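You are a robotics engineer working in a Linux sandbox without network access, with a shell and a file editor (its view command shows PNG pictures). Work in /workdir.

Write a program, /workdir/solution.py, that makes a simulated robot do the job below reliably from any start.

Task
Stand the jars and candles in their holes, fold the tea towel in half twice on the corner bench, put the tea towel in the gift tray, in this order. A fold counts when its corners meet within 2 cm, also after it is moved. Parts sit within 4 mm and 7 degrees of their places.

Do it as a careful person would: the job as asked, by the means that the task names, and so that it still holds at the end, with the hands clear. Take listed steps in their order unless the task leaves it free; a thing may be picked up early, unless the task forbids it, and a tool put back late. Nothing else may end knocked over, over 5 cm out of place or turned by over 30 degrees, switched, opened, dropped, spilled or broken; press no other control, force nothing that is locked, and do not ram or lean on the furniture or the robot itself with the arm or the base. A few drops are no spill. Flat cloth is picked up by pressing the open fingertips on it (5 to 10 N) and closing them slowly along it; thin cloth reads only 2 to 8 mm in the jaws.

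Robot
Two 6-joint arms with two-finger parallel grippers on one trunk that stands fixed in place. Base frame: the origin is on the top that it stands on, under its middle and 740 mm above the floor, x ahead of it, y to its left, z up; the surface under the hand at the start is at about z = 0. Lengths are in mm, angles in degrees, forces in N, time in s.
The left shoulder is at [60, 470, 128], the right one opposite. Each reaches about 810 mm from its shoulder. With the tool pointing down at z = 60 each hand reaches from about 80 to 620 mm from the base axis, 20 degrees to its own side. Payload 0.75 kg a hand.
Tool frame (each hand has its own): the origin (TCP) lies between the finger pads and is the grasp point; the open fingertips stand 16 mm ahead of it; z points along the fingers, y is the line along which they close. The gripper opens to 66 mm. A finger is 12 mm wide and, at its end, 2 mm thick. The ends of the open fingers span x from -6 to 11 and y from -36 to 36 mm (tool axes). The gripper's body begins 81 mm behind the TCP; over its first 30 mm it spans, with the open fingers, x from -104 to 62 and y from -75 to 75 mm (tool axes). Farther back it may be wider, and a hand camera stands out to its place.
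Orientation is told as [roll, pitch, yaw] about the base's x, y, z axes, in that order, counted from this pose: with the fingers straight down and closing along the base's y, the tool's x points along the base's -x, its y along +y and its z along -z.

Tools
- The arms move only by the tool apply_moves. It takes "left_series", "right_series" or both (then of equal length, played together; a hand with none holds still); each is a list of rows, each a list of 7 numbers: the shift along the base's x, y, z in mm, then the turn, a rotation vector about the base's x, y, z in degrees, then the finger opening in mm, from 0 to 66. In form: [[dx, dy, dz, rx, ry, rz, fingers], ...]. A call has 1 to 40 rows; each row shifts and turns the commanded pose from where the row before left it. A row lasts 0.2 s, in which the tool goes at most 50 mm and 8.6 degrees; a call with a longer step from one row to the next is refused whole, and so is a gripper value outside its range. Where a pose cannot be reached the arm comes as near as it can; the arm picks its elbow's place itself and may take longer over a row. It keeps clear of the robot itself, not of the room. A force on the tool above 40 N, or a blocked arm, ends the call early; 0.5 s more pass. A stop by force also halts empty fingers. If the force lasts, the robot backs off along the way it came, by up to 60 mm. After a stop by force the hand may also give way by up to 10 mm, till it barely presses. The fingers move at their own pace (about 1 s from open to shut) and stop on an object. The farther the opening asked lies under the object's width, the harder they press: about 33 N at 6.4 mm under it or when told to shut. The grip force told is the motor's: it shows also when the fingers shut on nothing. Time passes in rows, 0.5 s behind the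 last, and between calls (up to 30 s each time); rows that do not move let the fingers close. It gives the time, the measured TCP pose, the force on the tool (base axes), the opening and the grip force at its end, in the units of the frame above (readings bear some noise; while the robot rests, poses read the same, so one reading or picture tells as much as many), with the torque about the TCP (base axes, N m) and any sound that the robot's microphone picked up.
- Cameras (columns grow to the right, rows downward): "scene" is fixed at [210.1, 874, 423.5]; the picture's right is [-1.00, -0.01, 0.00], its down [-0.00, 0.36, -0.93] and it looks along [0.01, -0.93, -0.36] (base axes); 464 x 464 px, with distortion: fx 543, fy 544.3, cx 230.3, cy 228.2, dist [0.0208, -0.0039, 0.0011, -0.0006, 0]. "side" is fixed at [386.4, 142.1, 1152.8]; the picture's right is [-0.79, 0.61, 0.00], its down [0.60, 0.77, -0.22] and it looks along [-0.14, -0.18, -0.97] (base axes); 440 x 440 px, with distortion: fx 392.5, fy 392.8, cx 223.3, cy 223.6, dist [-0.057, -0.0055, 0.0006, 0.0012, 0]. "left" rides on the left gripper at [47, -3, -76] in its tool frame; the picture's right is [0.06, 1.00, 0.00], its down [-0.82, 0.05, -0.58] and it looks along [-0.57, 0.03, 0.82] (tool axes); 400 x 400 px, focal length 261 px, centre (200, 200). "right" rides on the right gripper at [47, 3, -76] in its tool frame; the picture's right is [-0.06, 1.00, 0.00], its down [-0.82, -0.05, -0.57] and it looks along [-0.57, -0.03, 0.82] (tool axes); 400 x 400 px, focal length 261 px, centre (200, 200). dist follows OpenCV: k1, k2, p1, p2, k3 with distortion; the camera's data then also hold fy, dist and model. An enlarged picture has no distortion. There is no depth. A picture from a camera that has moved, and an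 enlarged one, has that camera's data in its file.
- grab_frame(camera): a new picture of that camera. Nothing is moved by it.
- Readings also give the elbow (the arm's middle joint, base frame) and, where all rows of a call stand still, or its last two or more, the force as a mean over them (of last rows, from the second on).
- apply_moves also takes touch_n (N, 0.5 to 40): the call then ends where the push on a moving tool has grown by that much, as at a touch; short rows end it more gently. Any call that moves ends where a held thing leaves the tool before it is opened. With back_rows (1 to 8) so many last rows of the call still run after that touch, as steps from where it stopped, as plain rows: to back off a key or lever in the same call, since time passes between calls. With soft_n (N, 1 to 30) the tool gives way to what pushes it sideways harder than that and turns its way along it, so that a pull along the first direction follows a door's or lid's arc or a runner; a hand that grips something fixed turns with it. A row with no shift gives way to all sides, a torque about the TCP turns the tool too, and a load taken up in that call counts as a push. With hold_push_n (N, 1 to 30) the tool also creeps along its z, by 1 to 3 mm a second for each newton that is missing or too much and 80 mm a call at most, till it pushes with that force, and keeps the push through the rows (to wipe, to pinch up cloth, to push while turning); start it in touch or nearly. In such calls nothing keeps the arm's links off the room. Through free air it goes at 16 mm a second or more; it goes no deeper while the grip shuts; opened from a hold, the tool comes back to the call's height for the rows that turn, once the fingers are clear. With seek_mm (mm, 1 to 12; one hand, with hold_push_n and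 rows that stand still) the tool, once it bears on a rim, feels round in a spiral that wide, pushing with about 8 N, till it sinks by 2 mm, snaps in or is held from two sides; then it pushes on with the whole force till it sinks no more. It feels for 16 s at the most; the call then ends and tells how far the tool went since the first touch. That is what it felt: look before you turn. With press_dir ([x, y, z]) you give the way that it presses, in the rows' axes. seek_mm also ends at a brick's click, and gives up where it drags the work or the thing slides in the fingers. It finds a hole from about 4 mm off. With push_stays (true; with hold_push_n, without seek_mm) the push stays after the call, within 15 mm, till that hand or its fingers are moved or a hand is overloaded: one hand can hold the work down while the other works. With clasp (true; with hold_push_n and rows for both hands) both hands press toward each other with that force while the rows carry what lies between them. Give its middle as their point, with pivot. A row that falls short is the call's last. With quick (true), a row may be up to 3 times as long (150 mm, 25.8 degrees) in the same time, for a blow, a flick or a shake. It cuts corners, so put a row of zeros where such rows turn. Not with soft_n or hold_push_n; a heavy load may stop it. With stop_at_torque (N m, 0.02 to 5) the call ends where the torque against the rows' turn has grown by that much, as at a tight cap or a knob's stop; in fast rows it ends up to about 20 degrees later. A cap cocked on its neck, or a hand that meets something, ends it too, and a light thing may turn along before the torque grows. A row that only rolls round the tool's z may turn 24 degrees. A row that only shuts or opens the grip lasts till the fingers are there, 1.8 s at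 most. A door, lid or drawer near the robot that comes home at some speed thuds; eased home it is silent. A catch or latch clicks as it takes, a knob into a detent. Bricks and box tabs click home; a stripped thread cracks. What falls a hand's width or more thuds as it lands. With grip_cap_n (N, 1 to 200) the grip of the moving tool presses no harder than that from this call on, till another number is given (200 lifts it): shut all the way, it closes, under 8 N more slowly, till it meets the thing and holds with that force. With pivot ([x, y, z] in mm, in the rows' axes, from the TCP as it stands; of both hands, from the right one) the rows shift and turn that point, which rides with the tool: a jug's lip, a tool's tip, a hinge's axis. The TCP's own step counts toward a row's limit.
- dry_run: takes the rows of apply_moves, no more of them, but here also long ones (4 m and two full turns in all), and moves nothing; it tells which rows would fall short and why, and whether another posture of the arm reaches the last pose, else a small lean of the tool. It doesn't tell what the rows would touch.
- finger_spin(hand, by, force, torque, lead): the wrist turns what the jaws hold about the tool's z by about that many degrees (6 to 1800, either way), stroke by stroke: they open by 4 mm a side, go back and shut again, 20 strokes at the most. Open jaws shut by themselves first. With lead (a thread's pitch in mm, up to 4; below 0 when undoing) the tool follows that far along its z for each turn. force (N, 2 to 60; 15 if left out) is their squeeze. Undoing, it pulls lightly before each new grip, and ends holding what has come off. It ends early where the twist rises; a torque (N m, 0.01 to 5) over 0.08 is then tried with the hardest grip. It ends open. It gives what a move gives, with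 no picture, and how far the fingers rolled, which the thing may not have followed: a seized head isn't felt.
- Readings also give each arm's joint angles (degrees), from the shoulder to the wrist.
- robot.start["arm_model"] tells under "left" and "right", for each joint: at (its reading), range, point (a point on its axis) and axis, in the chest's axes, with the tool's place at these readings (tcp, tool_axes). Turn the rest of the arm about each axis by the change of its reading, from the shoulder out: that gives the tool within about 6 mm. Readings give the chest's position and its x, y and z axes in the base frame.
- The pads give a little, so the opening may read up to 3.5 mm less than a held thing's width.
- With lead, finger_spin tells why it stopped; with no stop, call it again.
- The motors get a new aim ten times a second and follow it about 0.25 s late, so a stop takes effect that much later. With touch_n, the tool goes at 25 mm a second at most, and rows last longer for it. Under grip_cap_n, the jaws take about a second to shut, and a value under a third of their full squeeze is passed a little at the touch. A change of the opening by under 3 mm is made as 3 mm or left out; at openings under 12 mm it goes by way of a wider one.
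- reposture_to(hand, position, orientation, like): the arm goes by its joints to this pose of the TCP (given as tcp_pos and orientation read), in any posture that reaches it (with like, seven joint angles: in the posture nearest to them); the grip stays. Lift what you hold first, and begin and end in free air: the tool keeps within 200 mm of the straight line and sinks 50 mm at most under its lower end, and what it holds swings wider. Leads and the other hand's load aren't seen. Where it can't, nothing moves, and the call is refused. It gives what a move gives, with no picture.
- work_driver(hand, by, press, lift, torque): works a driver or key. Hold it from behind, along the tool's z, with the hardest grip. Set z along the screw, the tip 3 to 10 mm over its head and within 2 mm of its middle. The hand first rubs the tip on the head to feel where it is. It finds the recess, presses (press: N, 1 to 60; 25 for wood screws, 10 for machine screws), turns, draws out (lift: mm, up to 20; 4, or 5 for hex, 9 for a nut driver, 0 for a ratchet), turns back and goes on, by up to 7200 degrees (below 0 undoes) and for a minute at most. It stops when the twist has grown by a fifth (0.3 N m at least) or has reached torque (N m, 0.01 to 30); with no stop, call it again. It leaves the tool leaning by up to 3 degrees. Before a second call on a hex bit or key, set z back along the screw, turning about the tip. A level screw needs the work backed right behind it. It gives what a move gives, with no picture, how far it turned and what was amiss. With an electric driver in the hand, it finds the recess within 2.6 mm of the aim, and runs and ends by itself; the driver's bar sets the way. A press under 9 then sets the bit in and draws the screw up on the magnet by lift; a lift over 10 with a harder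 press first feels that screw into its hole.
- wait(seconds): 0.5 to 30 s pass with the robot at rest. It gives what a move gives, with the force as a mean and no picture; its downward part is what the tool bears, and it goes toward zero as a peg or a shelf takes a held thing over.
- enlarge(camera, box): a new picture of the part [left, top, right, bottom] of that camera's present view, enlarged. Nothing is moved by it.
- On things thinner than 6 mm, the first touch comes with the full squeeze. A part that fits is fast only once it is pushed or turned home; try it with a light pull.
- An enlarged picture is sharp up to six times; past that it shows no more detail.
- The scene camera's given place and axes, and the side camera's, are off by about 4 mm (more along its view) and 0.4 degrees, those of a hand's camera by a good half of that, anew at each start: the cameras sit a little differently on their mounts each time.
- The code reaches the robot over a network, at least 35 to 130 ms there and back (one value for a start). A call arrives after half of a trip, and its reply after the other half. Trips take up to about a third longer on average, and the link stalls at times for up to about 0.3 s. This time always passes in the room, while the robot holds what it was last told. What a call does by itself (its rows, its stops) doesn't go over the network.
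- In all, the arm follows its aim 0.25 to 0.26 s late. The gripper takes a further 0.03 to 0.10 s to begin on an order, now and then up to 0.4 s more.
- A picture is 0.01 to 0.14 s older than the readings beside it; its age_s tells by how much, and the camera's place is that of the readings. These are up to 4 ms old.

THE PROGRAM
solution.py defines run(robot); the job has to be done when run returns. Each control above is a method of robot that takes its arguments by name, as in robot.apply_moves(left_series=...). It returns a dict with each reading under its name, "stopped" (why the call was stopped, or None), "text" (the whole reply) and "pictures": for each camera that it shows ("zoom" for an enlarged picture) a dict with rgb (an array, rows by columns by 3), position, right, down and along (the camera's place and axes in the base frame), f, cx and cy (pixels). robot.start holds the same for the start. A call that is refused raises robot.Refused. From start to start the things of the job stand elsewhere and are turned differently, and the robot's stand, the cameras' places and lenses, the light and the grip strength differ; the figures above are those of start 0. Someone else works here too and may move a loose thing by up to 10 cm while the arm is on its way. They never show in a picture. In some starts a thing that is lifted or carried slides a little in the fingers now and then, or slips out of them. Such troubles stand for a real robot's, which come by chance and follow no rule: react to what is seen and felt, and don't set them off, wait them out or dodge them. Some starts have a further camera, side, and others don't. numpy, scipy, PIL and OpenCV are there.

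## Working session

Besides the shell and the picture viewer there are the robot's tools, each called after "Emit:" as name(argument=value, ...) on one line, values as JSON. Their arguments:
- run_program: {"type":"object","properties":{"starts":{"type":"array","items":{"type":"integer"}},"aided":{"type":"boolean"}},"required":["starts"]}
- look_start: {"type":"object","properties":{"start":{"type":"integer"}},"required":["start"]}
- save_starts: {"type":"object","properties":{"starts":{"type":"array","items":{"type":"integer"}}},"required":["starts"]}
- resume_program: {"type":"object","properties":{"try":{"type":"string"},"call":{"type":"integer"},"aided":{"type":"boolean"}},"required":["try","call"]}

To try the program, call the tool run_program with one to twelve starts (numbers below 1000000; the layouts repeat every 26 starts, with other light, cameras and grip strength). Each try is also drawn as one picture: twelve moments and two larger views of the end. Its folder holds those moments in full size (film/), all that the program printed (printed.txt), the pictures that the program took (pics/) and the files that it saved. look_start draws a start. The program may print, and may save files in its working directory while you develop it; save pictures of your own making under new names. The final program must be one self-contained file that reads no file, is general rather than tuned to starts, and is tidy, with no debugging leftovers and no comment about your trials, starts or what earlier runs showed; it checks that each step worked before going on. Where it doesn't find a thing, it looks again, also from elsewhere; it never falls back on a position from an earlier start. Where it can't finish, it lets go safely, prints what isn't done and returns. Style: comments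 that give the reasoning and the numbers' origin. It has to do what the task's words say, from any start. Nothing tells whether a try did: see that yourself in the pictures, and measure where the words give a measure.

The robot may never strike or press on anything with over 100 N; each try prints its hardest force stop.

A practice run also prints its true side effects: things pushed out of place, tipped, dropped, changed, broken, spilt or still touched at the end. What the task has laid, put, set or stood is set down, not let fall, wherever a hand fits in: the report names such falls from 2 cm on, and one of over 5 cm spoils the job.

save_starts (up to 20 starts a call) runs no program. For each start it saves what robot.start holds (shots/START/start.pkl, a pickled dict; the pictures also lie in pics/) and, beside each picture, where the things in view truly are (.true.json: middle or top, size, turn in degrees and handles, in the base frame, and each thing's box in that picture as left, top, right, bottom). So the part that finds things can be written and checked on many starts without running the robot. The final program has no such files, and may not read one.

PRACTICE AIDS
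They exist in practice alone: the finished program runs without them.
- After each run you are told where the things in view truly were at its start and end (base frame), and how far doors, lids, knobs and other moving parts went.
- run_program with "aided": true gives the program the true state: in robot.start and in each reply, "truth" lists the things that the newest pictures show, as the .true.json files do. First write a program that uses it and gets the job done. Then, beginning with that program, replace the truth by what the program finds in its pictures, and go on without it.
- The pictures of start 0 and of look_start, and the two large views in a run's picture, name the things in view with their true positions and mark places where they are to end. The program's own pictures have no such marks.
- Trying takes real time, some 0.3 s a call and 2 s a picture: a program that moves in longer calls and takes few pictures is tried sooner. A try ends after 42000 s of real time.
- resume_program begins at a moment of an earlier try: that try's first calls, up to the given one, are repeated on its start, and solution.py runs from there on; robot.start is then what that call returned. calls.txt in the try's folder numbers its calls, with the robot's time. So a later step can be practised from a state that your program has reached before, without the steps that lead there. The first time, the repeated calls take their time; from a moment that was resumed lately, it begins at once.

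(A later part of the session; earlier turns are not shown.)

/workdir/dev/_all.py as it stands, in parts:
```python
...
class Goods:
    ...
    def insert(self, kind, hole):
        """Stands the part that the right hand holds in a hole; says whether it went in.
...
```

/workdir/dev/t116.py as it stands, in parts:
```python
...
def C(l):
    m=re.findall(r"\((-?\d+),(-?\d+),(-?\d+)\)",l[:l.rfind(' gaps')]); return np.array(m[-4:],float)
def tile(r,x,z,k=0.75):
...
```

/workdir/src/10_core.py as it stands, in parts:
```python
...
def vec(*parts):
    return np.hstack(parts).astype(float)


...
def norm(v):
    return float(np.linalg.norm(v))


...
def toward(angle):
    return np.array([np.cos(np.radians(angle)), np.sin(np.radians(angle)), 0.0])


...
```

View /workdir/viz/a.png

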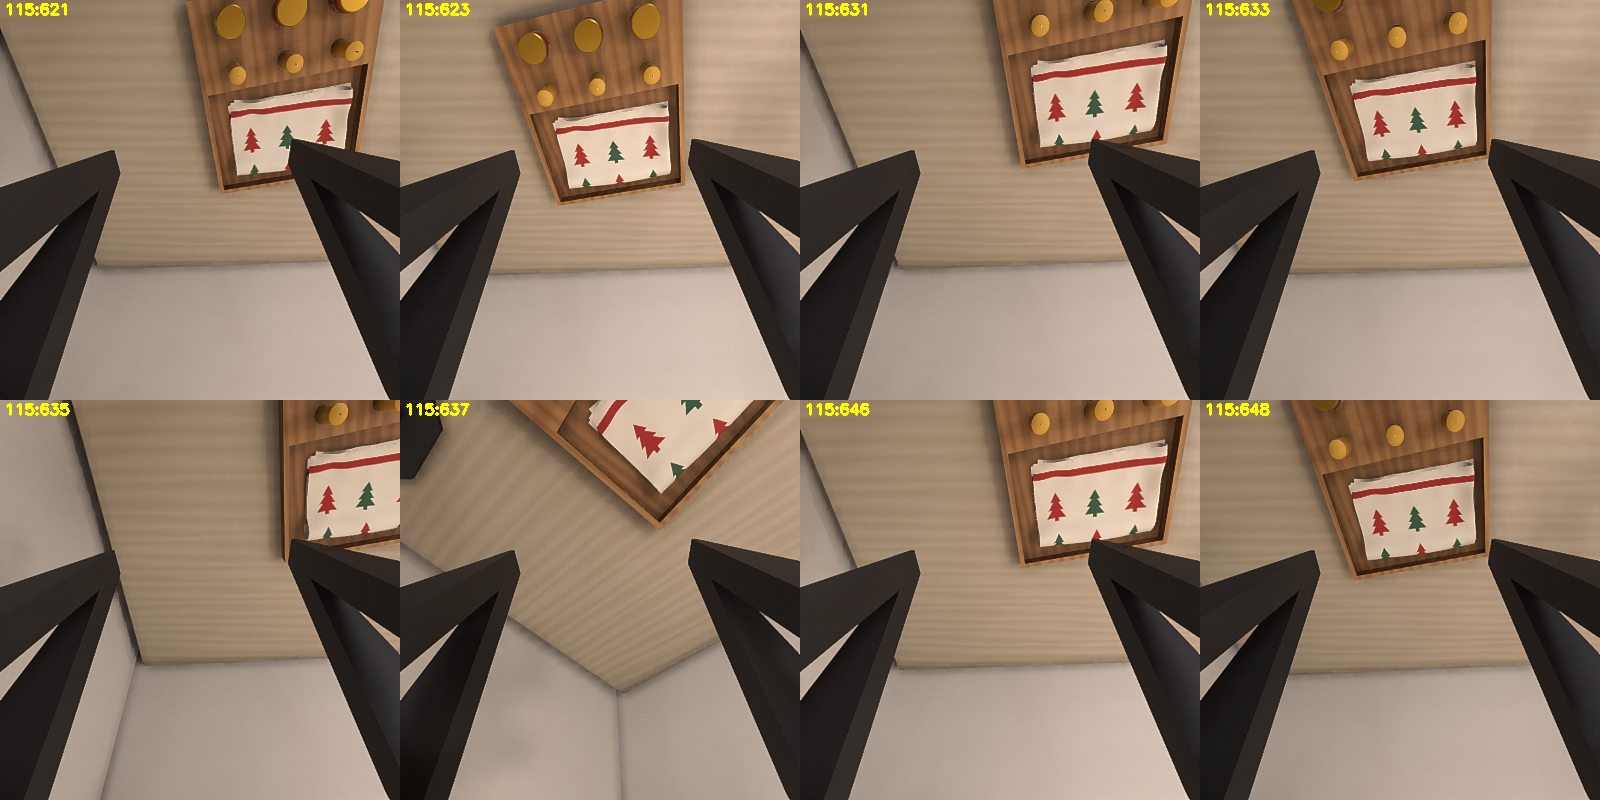

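```bash
cd /workdir; cat dev/t125.py; cat dev/t124.py; cat exp/k6.py; cat exp/base.py; cat src/75_site.py
```

```text
# where the corner end lands in the bay
import sys,re,os; sys.path.insert(0,'/workdir/dev')
from off import *
for d in sorted(sum((glob.glob(f'/workdir/runs/{r}_start*') for r in sys.argv[1:]),[])):
    take=None
    for l in open(d+'/notes.txt'):
        if 'take_quarter Q' in l: take=l.split()[-1],l.split()[4]
        m=re.search(r'QUARTER \[(\d+)\].*\((-?\d+),(-?\d+),0\)\', (-?\d+)',l)
        if m and take:
            r=d.split('/')[-1]; p=kept(r,int(m.group(1)))
            if p.truth is None: continue
            tr=[t for t in p.truth if t['name']=='gift tray' and 'top' in t]
            if not tr: print(r,[(t['name'],list(t)) for t in p.truth][:3]); break
            mid=vec(tr[0]['top']); ang=tr[0]['turn'] if 'turn' in tr[0] else [v for k,v in tr[0].items() if 'turn' in k or 'yaw' in k][0]
            C=(towel_truth(p)-mid)@turn_z(ang); s=np.sign(C[0,0]); M=(vec(float(m.group(2)),float(m.group(3)),0)-mid)@turn_z(ang)
            print(r,take,'dir',s,'c0',(C[0,:2]*s).round(),'c3',(C[3,:2]*s).round(),'mid',(M[:2]*s).round(),'turn %.0f'%(wrap(2*(float(m.group(4))-90-ang))/2),'z',towel_truth(p)[:,2].round()); take=None
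# measures of all halves/quarters of some runs -> pickle (to compare versions)
import sys,re,os,time; sys.path.insert(0,'/workdir/dev')
from off import *
import resource
out={}; t0=time.time()
for d in sorted(sum((glob.glob(f'/workdir/runs/{r}_start*') for r in sys.argv[2:]),[])):
    for l in open(d+'/notes.txt'):
        m=re.search(r'(HALF|QUARTER) \[(\d+)\]',l)
        if not m: continue
        a=re.search(r"\((-?\d+),(-?\d+),0\)(?:', |a)(-?\d+)",l)
        if not a: continue
        r=d.split('/')[-1]; n=int(m.group(2)); p=kept(r,n)
        if m.group(1)=='HALF':
            c=Cloth([p],4.0); top=top_layer(c,toward(float(a.group(3)))); h=top and Half(top,c); out[r,n]=h and (h.miss,h.offset,h.true)
        else:
            q=Quarter(Cloth([p],6.0 if p.hand==LEFT else 11.0),float(a.group(3))); out[r,n]=(q.width,q.length,q.uncovered)
pickle.dump(out,open(sys.argv[1],'wb')); print(len(out),time.time()-t0,resource.getrusage(0).ru_maxrss//1000)
class Enough(BaseException): pass
_sv=Spreader.survey
def sv(self):
    if S.clock>1500: raise Enough
    return _sv(self)
Spreader.survey=sv
def run(robot):
    try: whole(robot)
    except Enough: note('ABORT')
def startno(): return int(os.getcwd().split('start')[-1])
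def setup(robot,cal=None):
    global S,b,e,L,R
    S=Spy(robot); b=Body(S); L,R=b.arm[LEFT],b.arm[RIGHT]
    if cal is None:
        e=Eyes(b); survey_arms(b,e); save_cal(); return
    st=pickle.load(open('/workdir/shots/0/start.pkl','rb'))
    e=Eyes.__new__(Eyes); e.body,e.robot=b,S; e.survey=Survey(b); _f=type('F',(),{'start':st}); e.room=Eyes(Body(_f)).room
    e.mount,e.tint,e.survey.covariance,tp,terms=pickle.load(open(f'/workdir/runs/{cal}_start{startno()}/cal.pkl','rb'))[:5]
    e.survey.tray=Tray(tp); S.start=dict(S.start); S.start['pictures']={h:st['pictures'][h] for h in HANDS}
    for h in HANDS: b.arm[h].bias.terms=terms[h]
    save_cal()
def save_cal():
    pickle.dump((e.mount,e.tint,e.survey.covariance,e.tray.pose,{h:b.arm[h].bias.terms for h in HANDS}),open(f'cal.pkl','wb'))
def keep(pic):
    pickle.dump(dict(hand=pic.hand,lens=(pic.lens.place,pic.lens.axes,pic.lens.focal,pic.lens.centre),tool=pic.tool,opening=b.arm[pic.hand].opening,tint=pic.tint,truth=S.truth),open(f'k{S.np:03d}.pkl','wb')); pic.n=S.np; return pic
_look=Eyes.look
Eyes.look=lambda self,*a,**k: keep(_look(self,*a,**k))
def note(*a):
    with open('notes.txt','a') as f: print(f'#{S.n} t{S.clock:.0f}',*a,file=f)
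def truth_line():
    try: C=S.corners()
    except Exception: return ''
    return ' '.join('(%d,%d,%d)'%tuple(c) for c in C)+' gaps '+str([int(norm(C[i]-C[j])) for i,j in((0,1),(3,2),(0,3),(1,2),(0,2),(1,3))])
_clook=ClothHands.look
def clook(self,*a,**k):
    c=_clook(self,*a,**k); note('LOOK',[p.n for p in c.pictures],truth_line()); return c
ClothHands.look=clook
def short(v):
    if isinstance(v,dict): return '{'+', '.join(f'{str(k)[0]}:{short(x)}' for k,x in v.items())+'}'
    if isinstance(v,(list,tuple)): return '['+short(v[0])+('..' if len(v)>2 else ',')+short(v[-1])+']' if len(v)>1 else '['+''.join(map(short,v))+']'
    if isinstance(v,np.ndarray): return '' if v.ndim>1 else '('+','.join('%.0f'%x for x in v)+')' if v.ndim else '%.1f'%v
    if isinstance(v,float): return '%.1f'%v
    if isinstance(v,Corner): return f'C{v.side}{short(v.at(0))}L{v.length:.0f}'
    if isinstance(v,Half): return 'Half'+short(v.middle)+'a%.0f n%d miss%.0f off%.1f c%.0f/%.0f'%(v.top.angle,len(v.top.own),v.miss,v.offset,v.crease[1],v.crease[-1])
    if isinstance(v,Part): return v.kind+short(v.middle)+('L%.0f'%heading(v.axis) if v.lying else '')
    if isinstance(v,Layer): return f'Layer{short(v.origin)}a{v.angle:.1f}n{len(v.own)}s{v.shear:.1f}'
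    return str(v) if isinstance(v,(int,str,bool,np.bool_,type(None))) else type(v).__name__
def spy(cls,*names):
    for name in names:
        def make(f,name=name):
            def g(self,*a,**k):
                r=f(self,*a,**k); note(name,*map(short,a),'->',short(r),'open',L.opening,R.opening); return r
            return g
        setattr(cls,name,make(getattr(cls,name)))
_apply=Body.apply
def apply_(self,*a,**k):
    r=_apply(self,*a,**k)
    if r and 'as was asked' not in r: note('STOP',r[:90])
    if 'out of reach' in self.reply['text']: note('REACH',[l for l in self.reply['text'].split('\n') if 'out of reach' in l][0][:5],[l for l in self.reply['text'].split('\n') if 'out of reach' in l][0].split('(',1)[-1][:70])
    return r
Body.apply=apply_
_mh=Folder.measure_half
def mh(self,*a):
    r=_mh(self,*a); note('HALF',[S.np],short(r),truth_line()); return r
Folder.measure_half=mh
spy(Goods,'stand_up','wick_up','inspect')
spy(Packer,'take_quarter'); spy(Folder,'stretch','fold_across','fold_over','draw_top_over'); spy(Spreader,'hang_out','widen','pull_apart','shake_out','open_ear'); spy(ClothHands,'set_down')
_ss=ClothHands.shifts_seen
def ss(self,*a):
    r=_ss(self,*a); note('sight',[S.np],'->',short(r),'open',truth_line()); return r
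ClothHands.shifts_seen=ss
_fl=Spreader.flat_layers
def fl(self,c):
    y=_fl(self,c)
    if y: note('FLAT',short(y),'up' if y[LEFT].face_up(c) else 'down','ears',[int(v.ear) for v in y.values()]); keep_site()
    return y
Spreader.flat_layers=fl
def slip_init(self,*a):
    import traceback; note('SLIP',[f.name for f in traceback.extract_stack()[-5:-1] if f.name not in('g',)],L.opening,R.opening)
Slip.__init__=slip_init
_mq=Folder.measure_quarter
def mq(self,*a):
    r=_mq(self,*a); note('QUARTER',[S.np],r and (short(r.middle),int(r.angle),int(r.width),int(r.length),float(round(r.fill,2))),r and 'unc%d'%r.uncovered,truth_line()); return r
Folder.measure_quarter=mq
_bw=Site.best_ways
def bw(self,*a):
    r=_bw(self,*a)
    if r[1]>0.5: note('SHORT',list(a[0]),'%.0f'%r[1],[(int(joint_margin(h,*p[0])),int(min(self.room(h,q,a[1]) for q in p))) for h,p in r[0].items()])
    return r
Site.best_ways=bw
def keep_site(): save_cal(); pickle.dump(t.site.from_board,open('site.pkl','wb'))
def begin(robot,cal):
    global t,g
    setup(robot,cal); t=Packer(b,e); g=Goods(b,e,t.site)
    t.site.from_board=pickle.load(open(f'/workdir/runs/{cal}_start{startno()}/site.pkl','rb')); t.site.board=t.site.from_board<0; t.choose_lane(); keep_site()
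_ji=Job.__init__
def ji(self,robot):
    global b,e,t,g,L,R
    _ji(self,robot); b,e,t,g=self.body,self.eyes,self.towel,self.goods; L,R=b.arm[LEFT],b.arm[RIGHT]
Job.__init__=ji
_mr=Job.make_room
def mr(self): _mr(self); note('ROOM',self.tray_home,e.tray.pose,'board %d'%t.site.board_edge); keep_site()
Job.make_room=mr
_fs=Packer.fold_and_stow
def fs(self): note('PARTS DONE'); keep_site(); return _fs(self)
Packer.fold_and_stow=fs
def trouble_init(self,*a): Exception.__init__(self,*a); note('TROUBLE',*a)
Trouble.__init__=trouble_init
real_run=run
def whole(robot,parts=True):
    global S
    S=Spy(robot)
    if not parts: Goods.stand_all=lambda self:None
    real_run(S); import resource; note('END',resource.getrusage(0).ru_maxrss//1000,'MB')
def last_seen(run,call):
    import re
    l=[x for x in open(f'/workdir/runs/{run}_start{startno()}/notes.txt') if ('QUARTER' in x or ' HALF ' in x) and int(x.split()[0][1:])<=call][-1]
    m=re.search(r"\((-?\d+),(-?\d+),0\)(?:', |a)(-?\d+)",l); return 'QUARTER' in l,vec(float(m.group(1)),float(m.group(2)),0),float(m.group(3))
def variant():
    import json
    q=json.load(open('/workdir/exp/queue.json')); json.dump(q[1:],open('/workdir/exp/queue.json','w')); note('VARIANT',q[0]); return q[0]


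# ---------------------------------------------------------------- the room left for the towel

# The board's floor and rim are 6 and 10 mm high; a candle on it or in its hole reaches up to 80 mm.
BOARD_FLOOR, BOARD_TOP, PARTS_TOP = 6.0, 10.0, 80.0


def rectangle(middle, angle, half, count=12):
    return vec(middle[:2], 0) + raised(box_sides(0, vec(half), count)[0] / 0.975, 0) @ turn_z(angle).T


def cheapest(choices, costs, lack):
    """The choice for which cost and `lack` are least together; the latter is slow to work out."""
    best = (np.inf, None)
    for index in np.argsort(costs):
        if costs[index] >= best[0]:
            break
        best = min(best, (costs[index] + lack(choices[index]), choices[index]), key=lambda entry: entry[0])
    return best[1]


class Site:
    """What the towel and the hands have to keep clear of: tray, board, parts, trunk and wall."""

    def __init__(self, eyes):
        self.eyes = eyes
        self.plan = Plan((0, -100), (660, 620), 2.0)
        self.board = np.zeros(self.plan.shape, bool)
        self.from_board = np.full(self.plan.shape, 500.0)
        self.loose_parts = []

    def notice(self, picture):
        """Marks the board where the picture shows its tan, and clears it where it shows bench or towel."""
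        seen = self.plan.draw(picture.lens, shrink(picture.free & (picture.light > 35), 2), BOARD_TOP) > 0.99
        warmth = self.plan.draw(picture.lens, blur(picture.warmth, 1.0), BOARD_TOP)
        yellow = self.plan.draw(picture.lens, picture.yellow, BOARD_TOP)
        tan = seen & (warmth > 0.11) & (yellow > -0.12) & (self.eyes.tray.distance(self.plan.xy) > 150)
        board = self.board & ~(seen & (warmth < 0.07)) | tan
        for piece in pieces(grow(shrink(board, 3), 3), 1000)[:1]:
            hull = cv2.convexHull(border(piece))
            self.board = cv2.fillConvexPoly(np.zeros(self.plan.shape, np.uint8), hull, 1) > 0
            self.from_board = distance_to(self.board) - distance_to(~self.board)
            self.from_board *= self.plan.step

    @property
    def board_edge(self):
        return np.min(self.plan.xy[self.board][:, 1], initial=250.0)

    def board_gap(self, points):
        return sample(self.from_board, self.plan.cell(points), 300.0)

    def gap(self, points):
        """Level distance to the nearest thing. Cloth may brush the board, which is low and empty."""
        points = np.asarray(points)
        return np.min([self.eyes.tray.distance(points), self.board_gap(points) + 6, WALL_X - points[..., 0],
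                       np.linalg.norm(points[..., :2], axis=-1) - 55], axis=0)

    def room(self, hand, pose, opening):
        """The least gap that an arm in this pose leaves to any of these things."""
        balls, tray = arm_balls(hand, *pose, opening), self.eyes.tray
        places, radii = balls[:, :3], balls[:, 3]
        tall = [(tray.to_base(at, 0), PART_RADIUS[kind]) for kind, at in HOLES]
        tall += [(part.middle, part.radius + 5) for part in self.loose_parts]
        prisms = [(np.maximum(tray.distance(places), -tray.distance(places, BAY_MIDDLE, BAY_HALF)), TRAY_TOP),
                  (self.board_gap(places), BOARD_TOP)]
        prisms += [(np.linalg.norm((places - foot)[:, :2], axis=1) - radius, PARTS_TOP) for foot, radius in tall]
        gaps = [np.hypot(np.maximum(beside, 0), np.maximum(places[:, 2] - top, 0)) - radii for beside, top in prisms]
        # The balls behind the fingers are some 15 mm larger than the hand.
        above_bench = (places[:, 2] - radii)[2 * len(FINGER_BALLS):] + 15
        # Where the tray stands farther to the right, so does the wall.
        wall_y = min(WALL_Y, tray.to_base(TRAY_CORNERS, 0)[:, 1].min() - 20)
        walls = np.minimum(WALL_X - places[:, 0], places[:, 1] - wall_y) - radii
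        return min(np.min(gaps), above_bench.min(), walls.min(), ball_gap(balls, TRUNK_BALLS))

    def lack(self, steps, opening):
        """By how many mm or degrees the worst of these sets of poses is out of reach or too near to something."""
        return max(max(2 - joint_margin(hand, *pose), 5 - self.room(hand, pose, opening), 0)
                   + max(8 - clearance(poses, opening), 0) for poses in steps for hand, pose in poses.items())

    def crowding(self, middles, angle, half):
        """How badly a rectangle of cloth at each of these places would run against something."""
        gaps = self.gap(np.asarray(middles)[..., None, :] + rectangle((0, 0), angle, half, 16))
        return np.maximum(14 - gaps.min(-1), 0) ** 2 / 14 + 0.05 * np.maximum(40 - gaps.min(-1), 0)

    def way_for(self, half, start, goal, handles):
        """The least crowded way for a rectangle of cloth between two poses (middle, angle).

        It goes in steps of up to 10 degrees and 30 mm, and keeps its `handles` well within reach."""
        plan = Plan((120, -200), (470, 300), 10.0)
        turned = wrap(goal[1] - start[1])
        angles = start[1] + turned * vec([0] * 4, np.linspace(0, 1, int(abs(turned) / 10) + 2), [1] * 4)
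        effort = 0.15 * (np.mgrid[-3:4, -3:4] ** 2).sum(0)
        totals = [np.linalg.norm(plan.points(0) - start[0], axis=2) ** 2]
        for angle in angles:
            cost = self.crowding(plan.points(0), angle, half)
            for hand, handle in handles.items():
                places = plan.points(0) + turn_z(angle) @ handle
                cost += np.maximum(170 - np.linalg.norm(places, axis=2), 0)
                cost += np.maximum(np.linalg.norm(places - on_bench(SHOULDER[hand]), axis=2) - 590, 0)
            totals.append(cost + ndimage.grey_erosion(totals[-1], structure=-effort, mode="nearest"))
        way = [goal]
        for total, angle in zip(totals[:0:-1], angles[::-1]):
            step = ((plan.points(0) - way[-1][0]) ** 2).sum(2) / plan.step ** 2
            way.append((plan.points(0).reshape(-1, 3)[(total + 0.15 * step + 1e3 * (step > 19)).argmin()], angle))
        return [start] + way[::-1]

    def best_ways(self, ways, opening):
        """Picks from each hand's list of (cost, poses) so that all is within reach and keeps clear.

        Gives the poses for each hand, and by how many mm or degrees the best choice still falls short."""
        def lack(hand, poses):
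            rolls = [joints(hand, *pose)[5] for pose in poses]
            wraps_round = np.abs(np.diff(rolls)).max(initial=0) > 150
            return (max(2 - min(joint_margin(hand, *pose) for pose in poses), 0) + 50 * wraps_round
                    + max(5 - min(self.room(hand, pose, opening) for pose in poses), 0))

        ranked = [sorted(((cost + 10 * (short := lack(hand, poses)), short, poses) for cost, poses in options),
                         key=lambda way: way[0])[:20] for hand, options in ways.items()]
        best = (np.inf, np.inf, None)
        for choice in sorted(product(*ranked), key=lambda choice: sum(way[0] for way in choice)):
            cost, short = (sum(way[i] for way in choice) for i in (0, 1))
            if cost >= best[0]:
                break
            paths = dict(zip(ways, (way[2] for way in choice)))
            close = max(10 - min(clearance(dict(zip(paths, poses)), opening) for poses in zip(*paths.values())), 0)
            best = min(best, (cost + 10 * close, short + close, paths), key=lambda entry: entry[0])
        return best[2], best[1]

    def lane(self):
        """The middle and heading of the roomiest place for the flat towel that both hands reach."""
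        def score(lane):
            middle, angle = lane
            room = self.gap(rectangle(middle, angle, (LENGTH / 2, WIDTH / 2), 24)).min()
            return min(room, 15) + 0.2 * min(room, 45) - 0.1 * abs(middle[1] - 20) - 0.4 * abs(angle)

        return max(((vec(320, y, 0), angle) for y in range(-60, 171, 4) for angle in range(-12, 13, 2)), key=score)
```

```bash
cd /workdir; cat dev/off.py; cat > dev/t130.py <<'E'
# corner offsets (along, out) from c0 in each QUARTER line
import sys,re,os; sys.path.insert(0,'/workdir/dev')
from off import *
for d in sorted(sum((glob.glob(f'/workdir/runs/{r}_start*') for r in sys.argv[1:]),[])):
    if not os.path.exists(d+'/notes.txt'): continue
    stage='';out=[]
    for l in open(d+'/notes.txt'):
        if ' fold_over ' in l: stage='F2'
        if 'take_quarter Q' in l: stage='BAY'
        if 'draw_top_over' in l: stage='dr'
        m=re.search(r'QUARTER \[(\d+)\].*\((-?\d+),(-?\d+),0\)\', (-?\d+)',l)
        if m and stage:
            C=np.array(re.findall(r'\((-?\d+),(-?\d+),(-?\d+)\)',l.split('unc')[-1]),float)
            if len(C)<4: continue
            mid=vec(float(m.group(2)),float(m.group(3)),0); a=float(m.group(4))
            u=toward(a+90); u=u*np.sign((C.mean(0)-mid)@u); v=toward(a); v=v*np.sign((C.mean(0)-mid)@v)
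            D=(C[1:]-C[0])@np.array([u,v]).T
            g=max(norm(x-y) for x in C for y in C)
            out.append(f"{stage}[{m.group(1)}] "+' '.join('%3d,%3d'%tuple(x) for x in D.round())+' g%2d'%g); stage=''
    print(d.split('/')[-1].replace('_start','/').ljust(8),' | '.join(out))
E
python3 dev/t130.py 146 148 154 162
```

```text
import sys,pickle,glob,json; sys.path.insert(0,'/workdir/dev')
import numpy as np
_src=''.join(open(p).read() for p in sorted(glob.glob('/workdir/src/*.py')))
exec(compile(_src,'/workdir/dev/_all.py','exec')); open('/workdir/dev/_all.py','w').write(_src)
np.set_printoptions(precision=2,suppress=True,linewidth=200)
def ori2R(o): return Rotation.from_euler('xyz',o,degrees=True).as_matrix()@FINGERS_DOWN
def rawpic(h,p,last,rgb=None,tint=None):
    ax=Rotation.from_matrix(np.array([p['right'],p['down'],p['along']]).T).as_matrix()
    return Picture(h,p['rgb'] if rgb is None else rgb,Lens(vec(p['position']),ax,p['f'],vec(p['cx'],p['cy'])),(vec(last[h+'_tcp_pos']),ori2R(last[h+'_orientation'])),last[h+'_opening'],tint)
def shot(s): return pickle.load(open(f'/workdir/shots/{s}/start.pkl','rb'))
def truth(s): return json.load(open(f'/workdir/shots/{s}/pics/000_scene.true.json'))['things']
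class FakeRobot:
    def __init__(s,start): s.start=start
def mkeyes(st):
    b=Body(FakeRobot(shot(st%26) if isinstance(st,int) else st)); return b,Eyes(b)
def kept(run,n):
    d=pickle.load(open(f'/workdir/runs/{run}/k{n:03d}.pkl','rb')); rgb=cv2.imread(f'/workdir/runs/{run}/p{n:03d}.png')[:,:,::-1]
    p=Picture(d['hand'],rgb,Lens(*d['lens']),d['tool'],d['opening'],d['tint']); p.truth=d['truth']; return p
def towel_truth(p): return np.array([t for t in p.truth if t['name']=='tea towel'][0]['own_corners'])
def plan_rgb(p,plan,z=2): return np.clip(plan.draw(p.lens,p.rgb,z),0,255).astype(np.uint8)[:,:,::-1].copy()
def moves(run):
    f=open(f'/workdir/runs/{run}/moves.pkl','rb'); o=[]
    while True:
        try: o.append(pickle.load(f))
        except EOFError: return o
def jac(h,q):
    fr,el,wr,tcp=links(h,q); s=-SIDE[h]
    ax=[s*fr[0][:,2],fr[1][:,1],fr[2][:,1],s*fr[3][:,2],fr[4][:,1],s*fr[5][:,2]]; pv=[SHOULDER[h]]*2+[el]+[wr]*3
    return np.array([vec(np.cross(a,tcp-p)/1000,a) for a,p in zip(ax,pv)]).T
146/52   F2[107] 101, 66 100, 70  96, 64  97, 60 g121 | BAY[113]  98, 70 100, 67  97, 69 100, 64 g120
146/61   F2[133]  95, 67  96, 64  92, 67  97, 55 g116 | BAY[137]  94, 74  98, 68  95, 74 101, 63 g120
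146/62   F2[116] 103, 63 101, 66  93, 72  86, 67 g120 | BAY[120]  92, 65  96, 67  92, 71  97, 59 g117
146/72   F2[163]  99, 66  99, 71  95, 70  93, 67 g121 | BAY[167]  95, 67  99, 68  93, 72  97, 62 g120
146/73   F2[123]  98, 67  97, 68  93, 72  98, 63 g118 | BAY[127] 101, 65 103, 66  94, 71 101, 55 g122
146/74   F2[128]  98, 60 100, 61  85, 65  82, 62 g117 | BAY[138]  74,-18  69, 73  81, 66  92, 54 g106
146/75   F2[135] 100, 64  97, 68  90, 71  89, 62 g119
146/77   F2[137] 101, 67  99, 69 100, 70 103, 65 g122 | BAY[141]  91, 63  93, 65  95, 66  97, 58 g115
148/79   F2[119]  99, 65  97, 69  99, 54 101, 50 g119 | BAY[123]  96, 70  96, 73  95, 68 100, 64 g121
148/80   F2[172]  95, 69  97, 70 100, 66  98, 62 g119 | BAY[176]  93, 67  96, 67  95, 65  98, 57 g117
148/81   
148/82   F2[118]  94, 74  95, 75  88, 71  98, 49 g121 | BAY[122]  96, 65 102, 64  85, 71  96, 47 g120
148/83   F2[123]  97, 68  98, 71  96, 67  96, 58 g121 | BAY[127]  92, 67  95, 66  91, 69  94, 58 g115
148/84   F2[136]  93, 66  96, 65  89, 66  93, 54 g116 | BAY[140]  98, 70 102, 65  91, 73  97, 62 g121
148/85   F2[109] 106, 69 104, 71 100, 71 100, 67 g126 | BAY[113]  96, 62  97, 63  90, 68  95, 59 g116
148/86   F2[107] 100, 69  99, 69  92, 67  93, 63 g121 | BAY[111] 104, 68 108, 64  93, 72 102, 63 g126
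154/89   F2[129]  96, 68  99, 68  97, 64  97, 53 g119 | BAY[133]  85, 71  98, 70  99, 67 103, 50 g120
154/90   F2[119]  98, 74  97, 74  99, 71  98, 66 g122 | BAY[123]  91, 72  94, 68  95, 69  98, 59 g118
154/91   F2[125]  99, 65  99, 65  92, 65  94, 59 g118 | BAY[129]  93, 69  96, 67  89, 69 108, 47 g118
154/92   F2[129]  97, 67  97, 67  96, 68  97, 58 g117 | BAY[133]  99, 73 100, 71  94, 76 101, 67 g123
154/93   F2[120]  99, 79 102, 82  97, 83 100, 76 g130
154/94   F2[122]  97, 71 101, 74  93, 76  94, 71 g125 | BAY[126]  93, 60  97, 62  93, 66  99, 55 g115
154/95   F2[119] 101, 63  92, 73  88, 73  84, 72 g119 | BAY[123]  92, 67  94, 67  84, 73  97, 53 g115
154/96   F2[142]  90, 64  97, 65  91, 64  93, 56 g116 | BAY[146]  86, 74  92, 72  84, 73  96, 55 g117
162/100  F2[111]   3, -7 -12,  6   7,-14 g29 | dr[113]   5, -6 -16,  9   1, -3 g26 | BAY[118]   5, -8 -11,  4   3,-14 g24 | dr[120]   5, -6  -9,  3  -2, -4 g16
162/101  
162/102  F2[118]   0,  0  -5, -1  -2, -5 g10 | BAY[122]   0, -1  -3,  1   3,-11 g13
162/103  F2[140]   2,  0  -2,  3   0, -3 g 6 | BAY[144]   5, -1  -1,  1   5,-12 g14 | dr[149]   5, -1  -3,  2   1, -4 g 9
162/104  F2[111]   1,  4  -4,  4  -2, -2 g 7 | BAY[115]   3, -2   0,  2   8,-10 g14
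162/105  F2[112]   0,  0   1, -4   5,-10 g11 | BAY[116]   1,  0   3, -5   6,-12 g14
162/107  F2[155]   1, -1  -9,  5  -9,  0 g11 | BAY[159]   1, -2  -8,  6  -2, -2 g12
162/108  
162/109  F2[122]   4, -3   2, -2   3,-15 g15 | BAY[126]   3, -1   4,  0  13,-16 g20 | dr[128]   4, -1   4,  1   7, -4 g 9
162/97   F2[139]  -1,  2  -4, -1  -3, -4 g 7 | F2[194]   3,  6   0,  4   1,  0 g 7 | BAY[198]   6,  1   0,  3  12,-14 g20 | dr[200]   3,  2  -1,  4   6, -3 g10
162/98   F2[119]   0,  3  -5,  1  -3, -3 g 6 | BAY[123]   3, -1   1, -2   6,-12 g14
162/99   F2[103]  -1,  1  -3, -1  -2, -9 g10 | BAY[113]   1, -2  -6,  1   0,-12 g19 | dr[115]   2, -2 -10,  2  -5, -5 g19
```

```bash
cd /workdir; sed -i "s/l.split('unc')\[-1\]),float)/l),float)[-4:]/" dev/t130.py; python3 dev/t130.py 146 148 154; cat src/80_spread.py | sed -n '1,42p;89,451p'
```

```text
146/52   F2[107]  -1,  4  -5, -2  -4, -6 g10 | BAY[113]   2, -3  -1, -1   2, -6 g 9
146/61   F2[133]   1, -3  -3,  0   2,-12 g13 | BAY[137]   4, -5   1,  0   7,-10 g13
146/62   F2[116]  -2,  3 -10,  9 -17,  4 g18 | BAY[120]   4,  2   0,  6   5, -6 g13
146/72   F2[163]   0,  5  -4,  4  -6,  1 g12 | BAY[167]   4,  0  -2,  4   2, -5 g11
146/73   F2[123]  -1,  1  -5,  5   0, -4 g10 | BAY[127]   2,  0  -8,  5   0,-10 g17
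146/74   F2[128]   2,  1 -13,  6 -16,  3 g18 | BAY[138]  -5, 91   7, 85  18, 73 g91
146/75   F2[135]  -3,  4 -10,  7 -11, -2 g14
146/77   F2[137]  -1,  3   0,  3   2, -2 g 6 | BAY[141]   2,  2   3,  3   6, -5 g 8
148/79   F2[119]  -2,  4   0,-11   2,-14 g18 | BAY[123]   0,  4  -2, -1   4, -6 g10
148/80   F2[172]   2,  1   4, -3   2, -7 g 8 | BAY[176]   3,  1   1, -2   5,-10 g12
148/81   
148/82   F2[118]   2,  1  -6, -3   4,-25 g26 | BAY[122]   6, -2 -11,  6   0,-18 g27
148/83   F2[123]   1,  3  -1, -1  -1,-10 g13 | BAY[127]   3, -1  -2,  3   2, -8 g11
148/84   F2[136]   3,  0  -4,  0   0,-12 g13 | BAY[140]   4, -5  -7,  3  -1, -9 g13
148/85   F2[109]  -2,  2  -6,  2  -6, -2 g 8 | BAY[113]   1,  1  -6,  5  -1, -3 g 9
148/86   F2[107]  -1,  0  -8, -2  -6, -6 g11 | BAY[111]   4, -4 -12,  3  -3, -5 g17
154/89   F2[129]   3,  0   1, -4   1,-15 g24 | BAY[133]  13, -1  14, -4  18,-21 g28
154/90   F2[119]  -1,  0   1, -3   0, -8 g10 | BAY[123]   2, -4   4, -3   7,-13 g15
154/91   F2[125]   0,  0  -7,  0  -5, -6 g 9 | BAY[129]   2, -2  -4,  0  15,-22 g30
154/92   F2[129]   0,  0  -1,  1   1, -9 g10 | BAY[133]   1, -2  -5,  3   2, -6 g11
154/93   F2[120]   2,  4  -3,  4   1, -3 g 9
154/94   F2[122]   4,  3  -4,  5  -3,  0 g 8 | BAY[126]   4,  2  -1,  6   6, -5 g13
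154/95   F2[119]  -9, 11 -13, 11 -18,  9 g20 | BAY[123]   2,  0  -8,  6   5,-14 g24
154/96   F2[142]   7,  1   1,  0   3, -8 g12 | BAY[146]   6, -2  -2,  0  11,-18 g22


# ---------------------------------------------------------------- handling cloth

# A grip sits this far inside a long edge, on the stripe.
GRIP_INSET = 21.0
# This opening gathers the top layer alone.
PINCH = 44


def tipped(hand, place, angle, roll=0.0, leans=range(15, 75, 3), opening=0, side=None):
    """The fingertips at `place`, closing along `angle` and tipped that way by `roll`.

    They lean to the right of it (`side` 1, as suits the left hand) or to the left by the first of
    `leans` that is within reach. With an `opening`, the place is that of the lower fingertip."""
    def leaning(lean):
        axes = turn(-roll * toward(angle + 90)) @ tool_axes(angle - 90 * (side or SIDE[hand]), lean)
        return tip_at(place + np.sign(opening * axes[2, 1]) * (opening / 2 + 1) * axes[:, 1], axes)

    return max(map(leaning, leans), key=lambda pose: min(joint_margin(hand, *pose), 2))


class ClothHands:
    """Looks at the towel, and presses, drags, pinches and carries it."""

    def __init__(self, body, eyes):
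        self.body, self.eyes, self.site = body, eyes, Site(eyes)
        self.lane_middle, self.lane_angle = vec(320, 30, 0), 0.0
        self.has_hung = False
        self.chance = np.random.default_rng(0)

    def tip(self, hand):
        place, axes = self.body.arm[hand].pose
        return place + axes @ TIP

    def in_lane(self, along, across, height=0.0):
        return self.lane_middle + turn_z(self.lane_angle) @ vec(along, across, height)

    def look(self, height=2.0):
        """The whole towel, seen by both hands from above the lane, or from elsewhere if need be."""
        pictures = []
        for x, y in ((0, 0), (70, 0), (0, 130), (0, -130), (-70, 0), (0, -280)):
    def touch_down(self, poses, opening, push, rows=3):
        """Sets the fingertips on the cloth from above, in one steady descent so that both bear."""
        body = self.body
        for hand in HANDS:
            if hand not in poses and body.arm[hand].place[2] > 100 and abs(body.arm[hand].place[1]) < 300:
                body.park([hand])
        body.travel({hand: lifted(pose, 50) for hand, pose in poses.items()}, opening=opening, height=120)
        body.follow({hand: [lifted(pose, 16)] for hand, pose in poses.items()}, speed=100)
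        body.follow({hand: [lifted(pose, -1)] for hand, pose in poses.items()}, speed=40, bearing=True)
        body.fingers(poses, [opening] * rows, hold_push_n=push)

    def come_down(self, poses):
        """Brings the hands exactly to these poses just above the bench."""
        self.carry([{hand: lifted(pose, 14) for hand, pose in poses.items()}])
        self.body.settle(poses, speed=60)

    def lift_off(self, hands, by=50):
        """Raises the fingertips, after taking back the 20 mm by which a push leaves the command below them."""
        rows = {}
        for hand in hands:
            arm = self.body.arm[hand]
            rest = within_reach(hand, *lifted(arm.pose, by))[0] - arm.place - 15 * UP
            rows[hand] = [vec(step, 0, 0, 0, arm.asked_opening).tolist()
                          for step in (20 * UP, 15 * UP, rest / 2, rest / 2)]
        self.body.apply(rows)

    def glide(self, paths, step=14.0, **options):
        """Shifts and turns the commands as they stand, level, by the steps between the given poses."""
        rows = {hand: [] for hand in paths}
        for k in range(1, len(next(iter(paths.values())))):
            moves = {hand: vec(on_bench(path[k][0] - path[k - 1][0]), rotvec(path[k][1] @ path[k - 1][1].T))
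                     for hand, path in paths.items()}
            count = int(max(max(norm(move[:3]) / step, norm(move[3:]) / 6) for move in moves.values())) + 1
            for hand, move in moves.items():
                rows[hand] += [vec(move / count, self.body.arm[hand].asked_opening).tolist()] * count
        return self.body.apply(rows, **options)

    def press_on(self, tracks, push, turned=0.0):
        """Presses shut fingertips on the first of each hand's places; gives poses for them all, or None.

        `turned` tells how far the cloth has turned at each. The fingers follow that as far as they can,
        or they would twist a ripple into it."""
        def way(hand, yaw, lean, share):
            track = tracks[hand]
            yaws = yaw + share * turned * np.ones(len(track))
            poses = [tip_at(place, tool_axes(along, lean)) for place, along in zip(track, yaws)]
            return (0.5 * lean + 0.1 * abs(wrap(yaw - heading(track[0] - SHOULDER[hand]))) + 30 * (1 - share)
                    + max(overreach(hand, *pose) for pose in poses)), poses

        choices = list(product(range(0, 360, 30), (0, 15, 30), (1, 0.5, 0) if np.any(turned) else [1]))
        paths, short = self.site.best_ways({hand: [way(hand, *choice) for choice in choices] for hand in tracks}, 0)
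        if short > 4:
            return None
        self.touch_down({hand: path[0] for hand, path in paths.items()}, 0, push, rows=2)
        return paths

    def drag(self, tracks, turned=0.0, push=3):
        """Draws the cloth along each hand's list of places; says whether they were within reach."""
        if paths := self.press_on(tracks, push, turned):
            self.glide(paths, hold_push_n=push)
            self.lift_off(paths)
        return bool(paths)

    def pinch(self, poses, push):
        """Gathers a ridge of cloth in each hand; steps of 4 mm make the jaws shut evenly."""
        self.touch_down(poses, PINCH, push)
        if self.body.fingers(poses, [*range(PINCH - 4, 11, -4), 0], hold_push_n=push):
            self.body.fingers(poses, [0, 0])

    def empty(self, hands):
        """Those of the hands that hold no cloth: a doubled layer reads 2 mm or more."""
        return [hand for hand in hands if self.body.arm[hand].opening < 1.3]

    def take_up(self, ways, again=2):
        """Pinches the cloth in the best of these ways and lifts it a little; gives the poses, or None.

        A pinch comes up empty where only one fingertip bears, so it is tried again, tilted either way."""
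        paths, short = self.site.best_ways(ways, PINCH)
        if short > 4:
            return None
        poses = {hand: path[0] for hand, path in paths.items()}
        self.pinch(poses, 8)
        for tilt in (0.8, -0.8)[:again]:
            if empty := self.empty(poses):
                self.let_go(empty)
                self.pinch({hand: (poses[hand][0], poses[hand][1] @ turn([tilt, 0, 0])) for hand in empty}, 10)
        if self.empty(poses):
            self.let_go(list(poses))
            return None
        self.lift_off(poses, 30)
        return poses

    def let_go(self, hands):
        self.body.fingers(hands, [PINCH])
        self.lift_off(hands)

    @staticmethod
    def edge_grips(edge, inward):
        """Ways to pinch up a ridge that ends at this place of a long edge: best on the stripe."""
        return [(abs(lean - 12) + 3 * deeper,
                 [tip_at(edge + (GRIP_INSET + deeper) * inward, tool_axes(heading(inward), lean))])
                for lean in range(-12, 46, 6) for deeper in (0, 7, 14, 21)]

    @staticmethod
    def held_span(hand, pose, edge):
        """How far beside the towel's middle line a hand has to stay for the ridge to be just taut."""
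        return SIDE[hand] * (WIDTH / 2 + 1 - norm(on_bench(pose[0] + pose[1] @ TIP - edge)))

    def facing_poses(self, middle, angle, spans, roll=0.0):
        """Both hands facing each other about `middle`, leaning in as little as their reach allows.

        `spans` gives each fingertip's place along and across `angle`; `roll` tips the fingers along it."""
        return {hand: tipped(hand, middle + turn_z(angle) @ vec(spans[hand], 0), angle, roll) for hand in HANDS}

    def holding(self):
        return [hand for hand in HANDS if self.body.arm[hand].asked_opening == 0 and not self.empty([hand])]

    def carry(self, steps, **options):
        """Takes the hands through these sets of poses; raises Slip unless they arrive with what they held."""
        holding = [] if "opening" in options else self.holding()
        stopped = self.body.follow({hand: [poses[hand] for poses in steps] for hand in steps[0]}, **options)
        if holding and (stopped or self.empty(holding)
                        or any(norm(self.body.arm[hand].place - pose[0]) > 30 for hand, pose in steps[-1].items())):
            raise Slip

    def set_down(self):
        """Lets go of the towel; if it hangs from a hand, that lays it along the lane first."""
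        arms, holding = self.body.arm, self.holding()
        if holding and (middle := np.mean([self.tip(hand) for hand in holding], axis=0))[2] > 60:
            if len(holding) < 2:
                self.body.park([OTHER[holding[0]]], opening=66)
            ways = [self.in_lane(-100, 0, middle[2]) - middle, self.in_lane(100, 0, 15) - middle]
            self.body.follow({hand: [within_reach(hand, arms[hand].place + way, arms[hand].axes) for way in ways]
                              for hand in holding}, speed=120)
        self.let_go([hand for hand in HANDS if hand in holding or self.tip(hand)[2] < 100] or HANDS)


# ---------------------------------------------------------------- spreading the towel out

def end_pairs(corners, outward):
    """Pairs of open corners that belong to one end, the left hand's first; the best toward `outward` first."""
    pairs = []
    for one, other in product(corners, corners):
        way, between = unit(one.way() + other.way()), other.at(0) - one.at(0)
        if (one.side > other.side and one.way() @ other.way() > 0.4 and abs(between @ way) < 90
                and 40 < between @ np.cross(UP, way) < WIDTH and one.merit + other.merit > 110):
            pairs.append((one, other) if between[1] < 0 else (other, one))
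    return sorted(pairs, key=lambda pair: -sum(corner.merit + corner.at(0) @ outward for corner in pair))


class Spreader(ClothHands):
    """Draws the heap apart till one end lies open, hangs the towel from that end and lays it out.

    Where they can, the fingers press on a single layer: a fold that is pressed stays as a kink."""

    def room(self, points):
        """How far places on the bench lie from anything that a fingertip could strike."""
        return np.min([self.site.gap(points)] + [np.linalg.norm((points - part.foot)[..., :2], axis=-1) - 25
                                                 for part in self.site.loose_parts], axis=0)

    def press_spot(self, cloth, corners, direction):
        """The free spot farthest toward `direction`: at an open corner, or else on a stripe, or else any."""
        def merit(corner):
            # A square fold looks like a corner, but has no opposite one that is of the same hand.
            opposite = any(other.side == corner.side and norm(other.at(0) - corner.at(0)) > 170 for other in corners)
            return corner.at(16) @ direction + 20 * opposite + 0.08 * corner.at(0)[0]

        outermost = (cloth.rim @ direction).max()
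        outer = [corner for corner in corners
                 if corner.square and corner.at(0) @ direction > outermost - 50 and self.room(corner.at(16)) > 22]
        if outer:
            return max(outer, key=merit).at(16, 1)
        inside = distance_to(~cloth.mask) > 10
        spots = raised(cloth.plan.xy[inside], 0)
        merits = spots @ direction + 30 * cloth.stripes()[inside] + 20 * np.minimum(self.room(spots) - 28, 0)
        return spots[merits.argmax()]

    def track(self, start, goal):
        """A way for a fingertip from `start` to `goal` that bends round what is in between."""
        points, ways = np.linspace(start, goal, 13), np.array([toward(angle) for angle in range(0, 360, 20)])
        for _ in range(60):
            points[1:-1] += (points[:-2] + points[2:] - 2 * points[1:-1]) / 4
            for point in points[1:]:
                if (lack := 36 - self.room(point)) > 0:
                    point += lack * ways[self.room(point + 5 * ways).argmax()]
        return list(points)

    def far_left(self):
        """Where the heap's left corner is to go: the far left corner of the lane, or a free spot near it."""
        spots = np.array([self.in_lane(along, across) for along in range(170, 50, -10) for across in range(110, 0, -5)])
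        return spots[(np.linalg.norm(spots - spots[0], axis=1) + 5 * np.maximum(36 - self.room(spots), 0)).argmin()]

    def pull_apart(self, cloth, corners):
        """Pulls the heap's two ends apart along a diagonal of the lane, to 390 of their 430 mm.

        While the right end lies on the tray, the left one goes first, which thins the heap out."""
        axis = unit(cloth.farthest_from(cloth.middle) - cloth.middle)
        axis = axis * np.sign(axis @ toward(50)) if cloth.span > 280 else toward(90)
        spots = {hand: self.press_spot(cloth, corners, SIDE[hand] * axis) for hand in HANDS}
        tail = norm(cloth.rim[(cloth.rim @ axis).argmin()] - spots[RIGHT])
        goal = self.far_left()
        left = {LEFT: self.track(spots[LEFT], goal)}
        right = {RIGHT: self.track(spots[RIGHT], goal - (390 - max(tail - 25, 0)) * toward(self.lane_angle + 27))}
        return self.first_drag([left | right, left, right] if tail < 50 or cloth.span > 280 else [left, left | right])

    def first_drag(self, choices):
        """Makes the first of these drags that is within reach and long enough to change something."""
        return any(self.drag(tracks) for tracks in choices
                   if max(norm(way[-1] - way[0]) for way in tracks.values()) > 35)

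    def widen(self, pair):
        """Draws the longer stripe of an end away from the shorter one, which comes free by that."""
        short, long = sorted(pair, key=lambda corner: corner.length)
        spot, out = long.at(20 if long.square else max(80, long.start + 20), 1), -long.side * np.cross(UP, long.way())
        goal = spot + (205 - (spot - short.at(20)) @ out) * out
        hands = sorted(HANDS, key=lambda hand: norm(goal - SHOULDER[hand]))
        return any(self.drag({hand: self.track(spot, goal)}) for hand in hands)

    def hang_out(self, pair):
        """Hangs the towel from a ridge near one end, so that it falls open, and lays it along the lane.

        Says whether it got hold of it."""
        grips, edges, ways = {}, {}, {}
        for hand, corner in zip(HANDS, pair):
            grips[hand] = max(min(corner.length - 25, 75.0), corner.start + 20, 30.0)
            edges[hand] = corner.at(grips[hand], -STRIPE_INSET)
            ways[hand] = self.edge_grips(edges[hand], corner.side * np.cross(UP, corner.way(grips[hand])))
        if not (poses := self.take_up(ways)):
            return False
        grip = np.mean(list(grips.values()))
        spans = {hand: (grip - grips[hand], self.held_span(hand, poses[hand], edges[hand])) for hand in HANDS}
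        hang, first, last = LENGTH - grip, -210, 190 - np.ptp(list(grips.values())) / 2
        pose = lambda along, height: self.facing_poses(self.in_lane(along, 0, height), self.lane_angle, spans)
        self.carry([pose(0, 0.7 * hang), pose(first, hang + 25)], speed=140, rest=4)
        # The hands go farther than the towel is long, so that its hem trails and does not tuck under.
        self.carry([pose(first + share * (last - first), 4 + height * hang)
                    for share, height in ((0, 0.98), (0.2, 0.88), (0.45, 0.6), (0.75, 0.27), (1, 0.02))], speed=120)
        self.let_go(HANDS)
        self.has_hung = True
        return True

    def shake_out(self, cloth, corners):
        """Hangs the towel from one spot at its rim and lays it down anew along the lane's diagonal."""
        for angle in self.chance.permutation(range(0, 360, 45)):
            spot = self.press_spot(cloth, corners, toward(angle))
            inward = unit(cloth.middle - spot)
            ways = [(lean, [tip_at(spot + 20 * inward, tool_axes(heading(inward) + side, lean))])
                    for side in (90, -90) for lean in (0, 15, 30)]
            if self.take_up({LEFT: ways}):
                start, goal = self.in_lane(-150, -50), self.far_left()
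                self.carry([{LEFT: tipped(LEFT, place, heading(place - SHOULDER[LEFT]) + 90)}
                            for place in (self.in_lane(0, 0, 300), start + 430 * UP, goal + 10 * UP)], speed=140)
                self.let_go([LEFT])
                return True
        return False

    def flat_side(self, hand, pictures):
        """The towel as this hand sees it, counted from its near end, if the hand's side of it lies flat.

        The far end may be folded over, as long as that leaves the middle free for a pinch."""
        cloth, side = Cloth([picture for picture in pictures if picture.hand == hand]), SIDE[hand]
        found = top_layer(cloth, toward(self.lane_angle))
        if found is None or len(found.own) < 6 or abs(wrap(found.angle - self.lane_angle)) > 18:
            return None
        # A wavy hem may keep the first column of trees from being found.
        for layer in (found, found.counted_from(TREE_COLUMNS[0] - TREE_COLUMNS[1])):
            ends = [cloth.reach(layer.at(20, side * v), -layer.u) - 20 for v in (32, 100)]
            length = 230 + cloth.reach(layer.at(230, side * 100), layer.u)
            us = np.arange(20, 221, 5)
            hem = cloth.at(cloth.mask, layer.at(us, side * (WIDTH / 2 - 8)))
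            stripe = cloth.at(grow(cloth.red, 2), layer.at(us, side * (WIDTH / 2 - STRIPE_INSET)))
            if (np.abs(ends).max() < 11 and length > 290 and min(hem.mean(), stripe.mean()) > 0.88
                    and TREE_COLUMNS[2] <= layer.own[:, 0].max() <= TREE_COLUMNS[-1]):
                to_corner = cloth.reach(layer.at(25, side * (WIDTH / 2 - 25)), unit(side * layer.v - layer.u))
                layer.ear = 25 * np.sqrt(2) - to_corner
                return layer
        return None

    def flat_layers(self, cloth):
        """The flat towel as each hand sees it, or None."""
        layers = {hand: self.flat_side(hand, cloth.pictures) for hand in HANDS}
        return layers if all(layers.values()) else None

    def open_ear(self, hand, layer):
        """Takes this hand's near corner, which is turned up, by its tip and bends it the other way.

        Merely pressed flat, it would spring up again. Says whether there was a tip to take."""
        side, body = SIDE[hand], self.body
        corner, inward = on_bench(layer.at(0, side * WIDTH / 2)), unit(layer.u - side * layer.v)
        # A dog-ear stands on a line 14 mm in from the corner. The tip is carried in over the towel,
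        # pointing backward, so that the cloth leaves the jaws in a sharp bend.
        steps = [(corner + along * inward + height * UP, roll) for along, height, roll in (
            (14, 50, 0), (14, 7, 0), (40, 50, 20), (100, 65, 50),
            (155, 30, 50), (100, 65, 50), (35, 45, 50), (8, 18, 50))]
        ways = [(abs(lean), [tipped(hand, place, heading(inward), roll, [lean], 0, facing) for place, roll in steps])
                for lean in range(-20, 21, 10) for facing in (1, -1)]
        paths, short = self.site.best_ways({hand: ways}, 44)
        if short > 4:
            return False
        above, grip, *bend = paths[hand]
        body.travel({hand: above, OTHER[hand]: parked(OTHER[hand])}, opening=PINCH, height=100)
        body.settle({hand: grip}, speed=60)
        body.fingers([hand], [0, 0])
        if held := body.arm[hand].opening > 0.6:
            body.follow({hand: bend}, speed=80)
        body.fingers([hand], [24])
        body.move(hand, body.arm[hand].place + 60 * UP - 15 * inward)
        return held

    def choose_lane(self):
        self.lane_middle, self.lane_angle = self.site.lane()

    def survey(self):
        cloth = self.look()
        self.choose_lane()
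        return cloth

    def clear_tray(self):
        """Draws the towel off the tray's holes if it lies on or near them; gives it as last seen."""
        for _ in range(5):
            cloth = self.survey()
            holes = np.array([self.eyes.tray.to_base(at, 0) for _, at in HOLES])
            if cloth.distance(holes).min() > 42:
                return cloth
            corners = open_corners(cloth)
            to_holes = unit(holes[cloth.distance(holes).argmin()] - cloth.middle)
            if not self.first_drag([
                    {LEFT: self.track(self.press_spot(cloth, corners, toward(90)), self.far_left())},
                    {RIGHT: self.track(self.press_spot(cloth, corners, to_holes), self.in_lane(0, 10))}]):
                self.shake_out(cloth, corners)
        raise Trouble("the tea towel cannot be taken off the tray")

    def spread(self):
        """Works on the towel till it lies flat in the lane, face up; gives its layers.

        A corner that the heap has bent under would stay so in the folds. Hung from its near end,
        the towel turns over, end for end; that corner then stands up and can be mended."""
        far_end_bent, widened, pulls, mends = False, False, 0, 0
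        for rounds_left in range(16, 0, -1):
            cloth = self.survey()
            layers = self.flat_layers(cloth)
            face_down = layers and not layers[LEFT].face_up(cloth)
            if face_down:
                hand = max(HANDS, key=lambda hand: layers[hand].ear)
                mends += 1
                if layers[hand].ear > 3.5 * mends and mends < 4 and self.open_ear(hand, layers[hand]):
                    continue
            elif layers and (rounds_left < 7 or not far_end_bent and all(layer.ear < 18 for layer in layers.values())):
                return layers
            # The end by which the towel has hung lies at the far side, folded over.
            corners, outward = open_corners(cloth), toward(0) * (-0.3 if self.has_hung else 0.05)
            pairs = end_pairs(corners, outward) if cloth.span > 290 else []
            narrow = pairs and norm(pairs[0][0].at(40) - pairs[0][1].at(40)) < 150
            if widened := narrow and not widened and self.widen(pairs[0]):
                pulls = 0
            elif hung := next(filter(self.hang_out, pairs[:2]), None):
                far_end_bent, pulls, mends = not face_down and not all(corner.square for corner in hung), 0, 0
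            elif pulls < 3 and self.pull_apart(cloth, corners):
                pulls += 1
            else:
                pulls = 0
                self.shake_out(cloth, corners)
        raise Trouble("the tea towel cannot be spread out")
```

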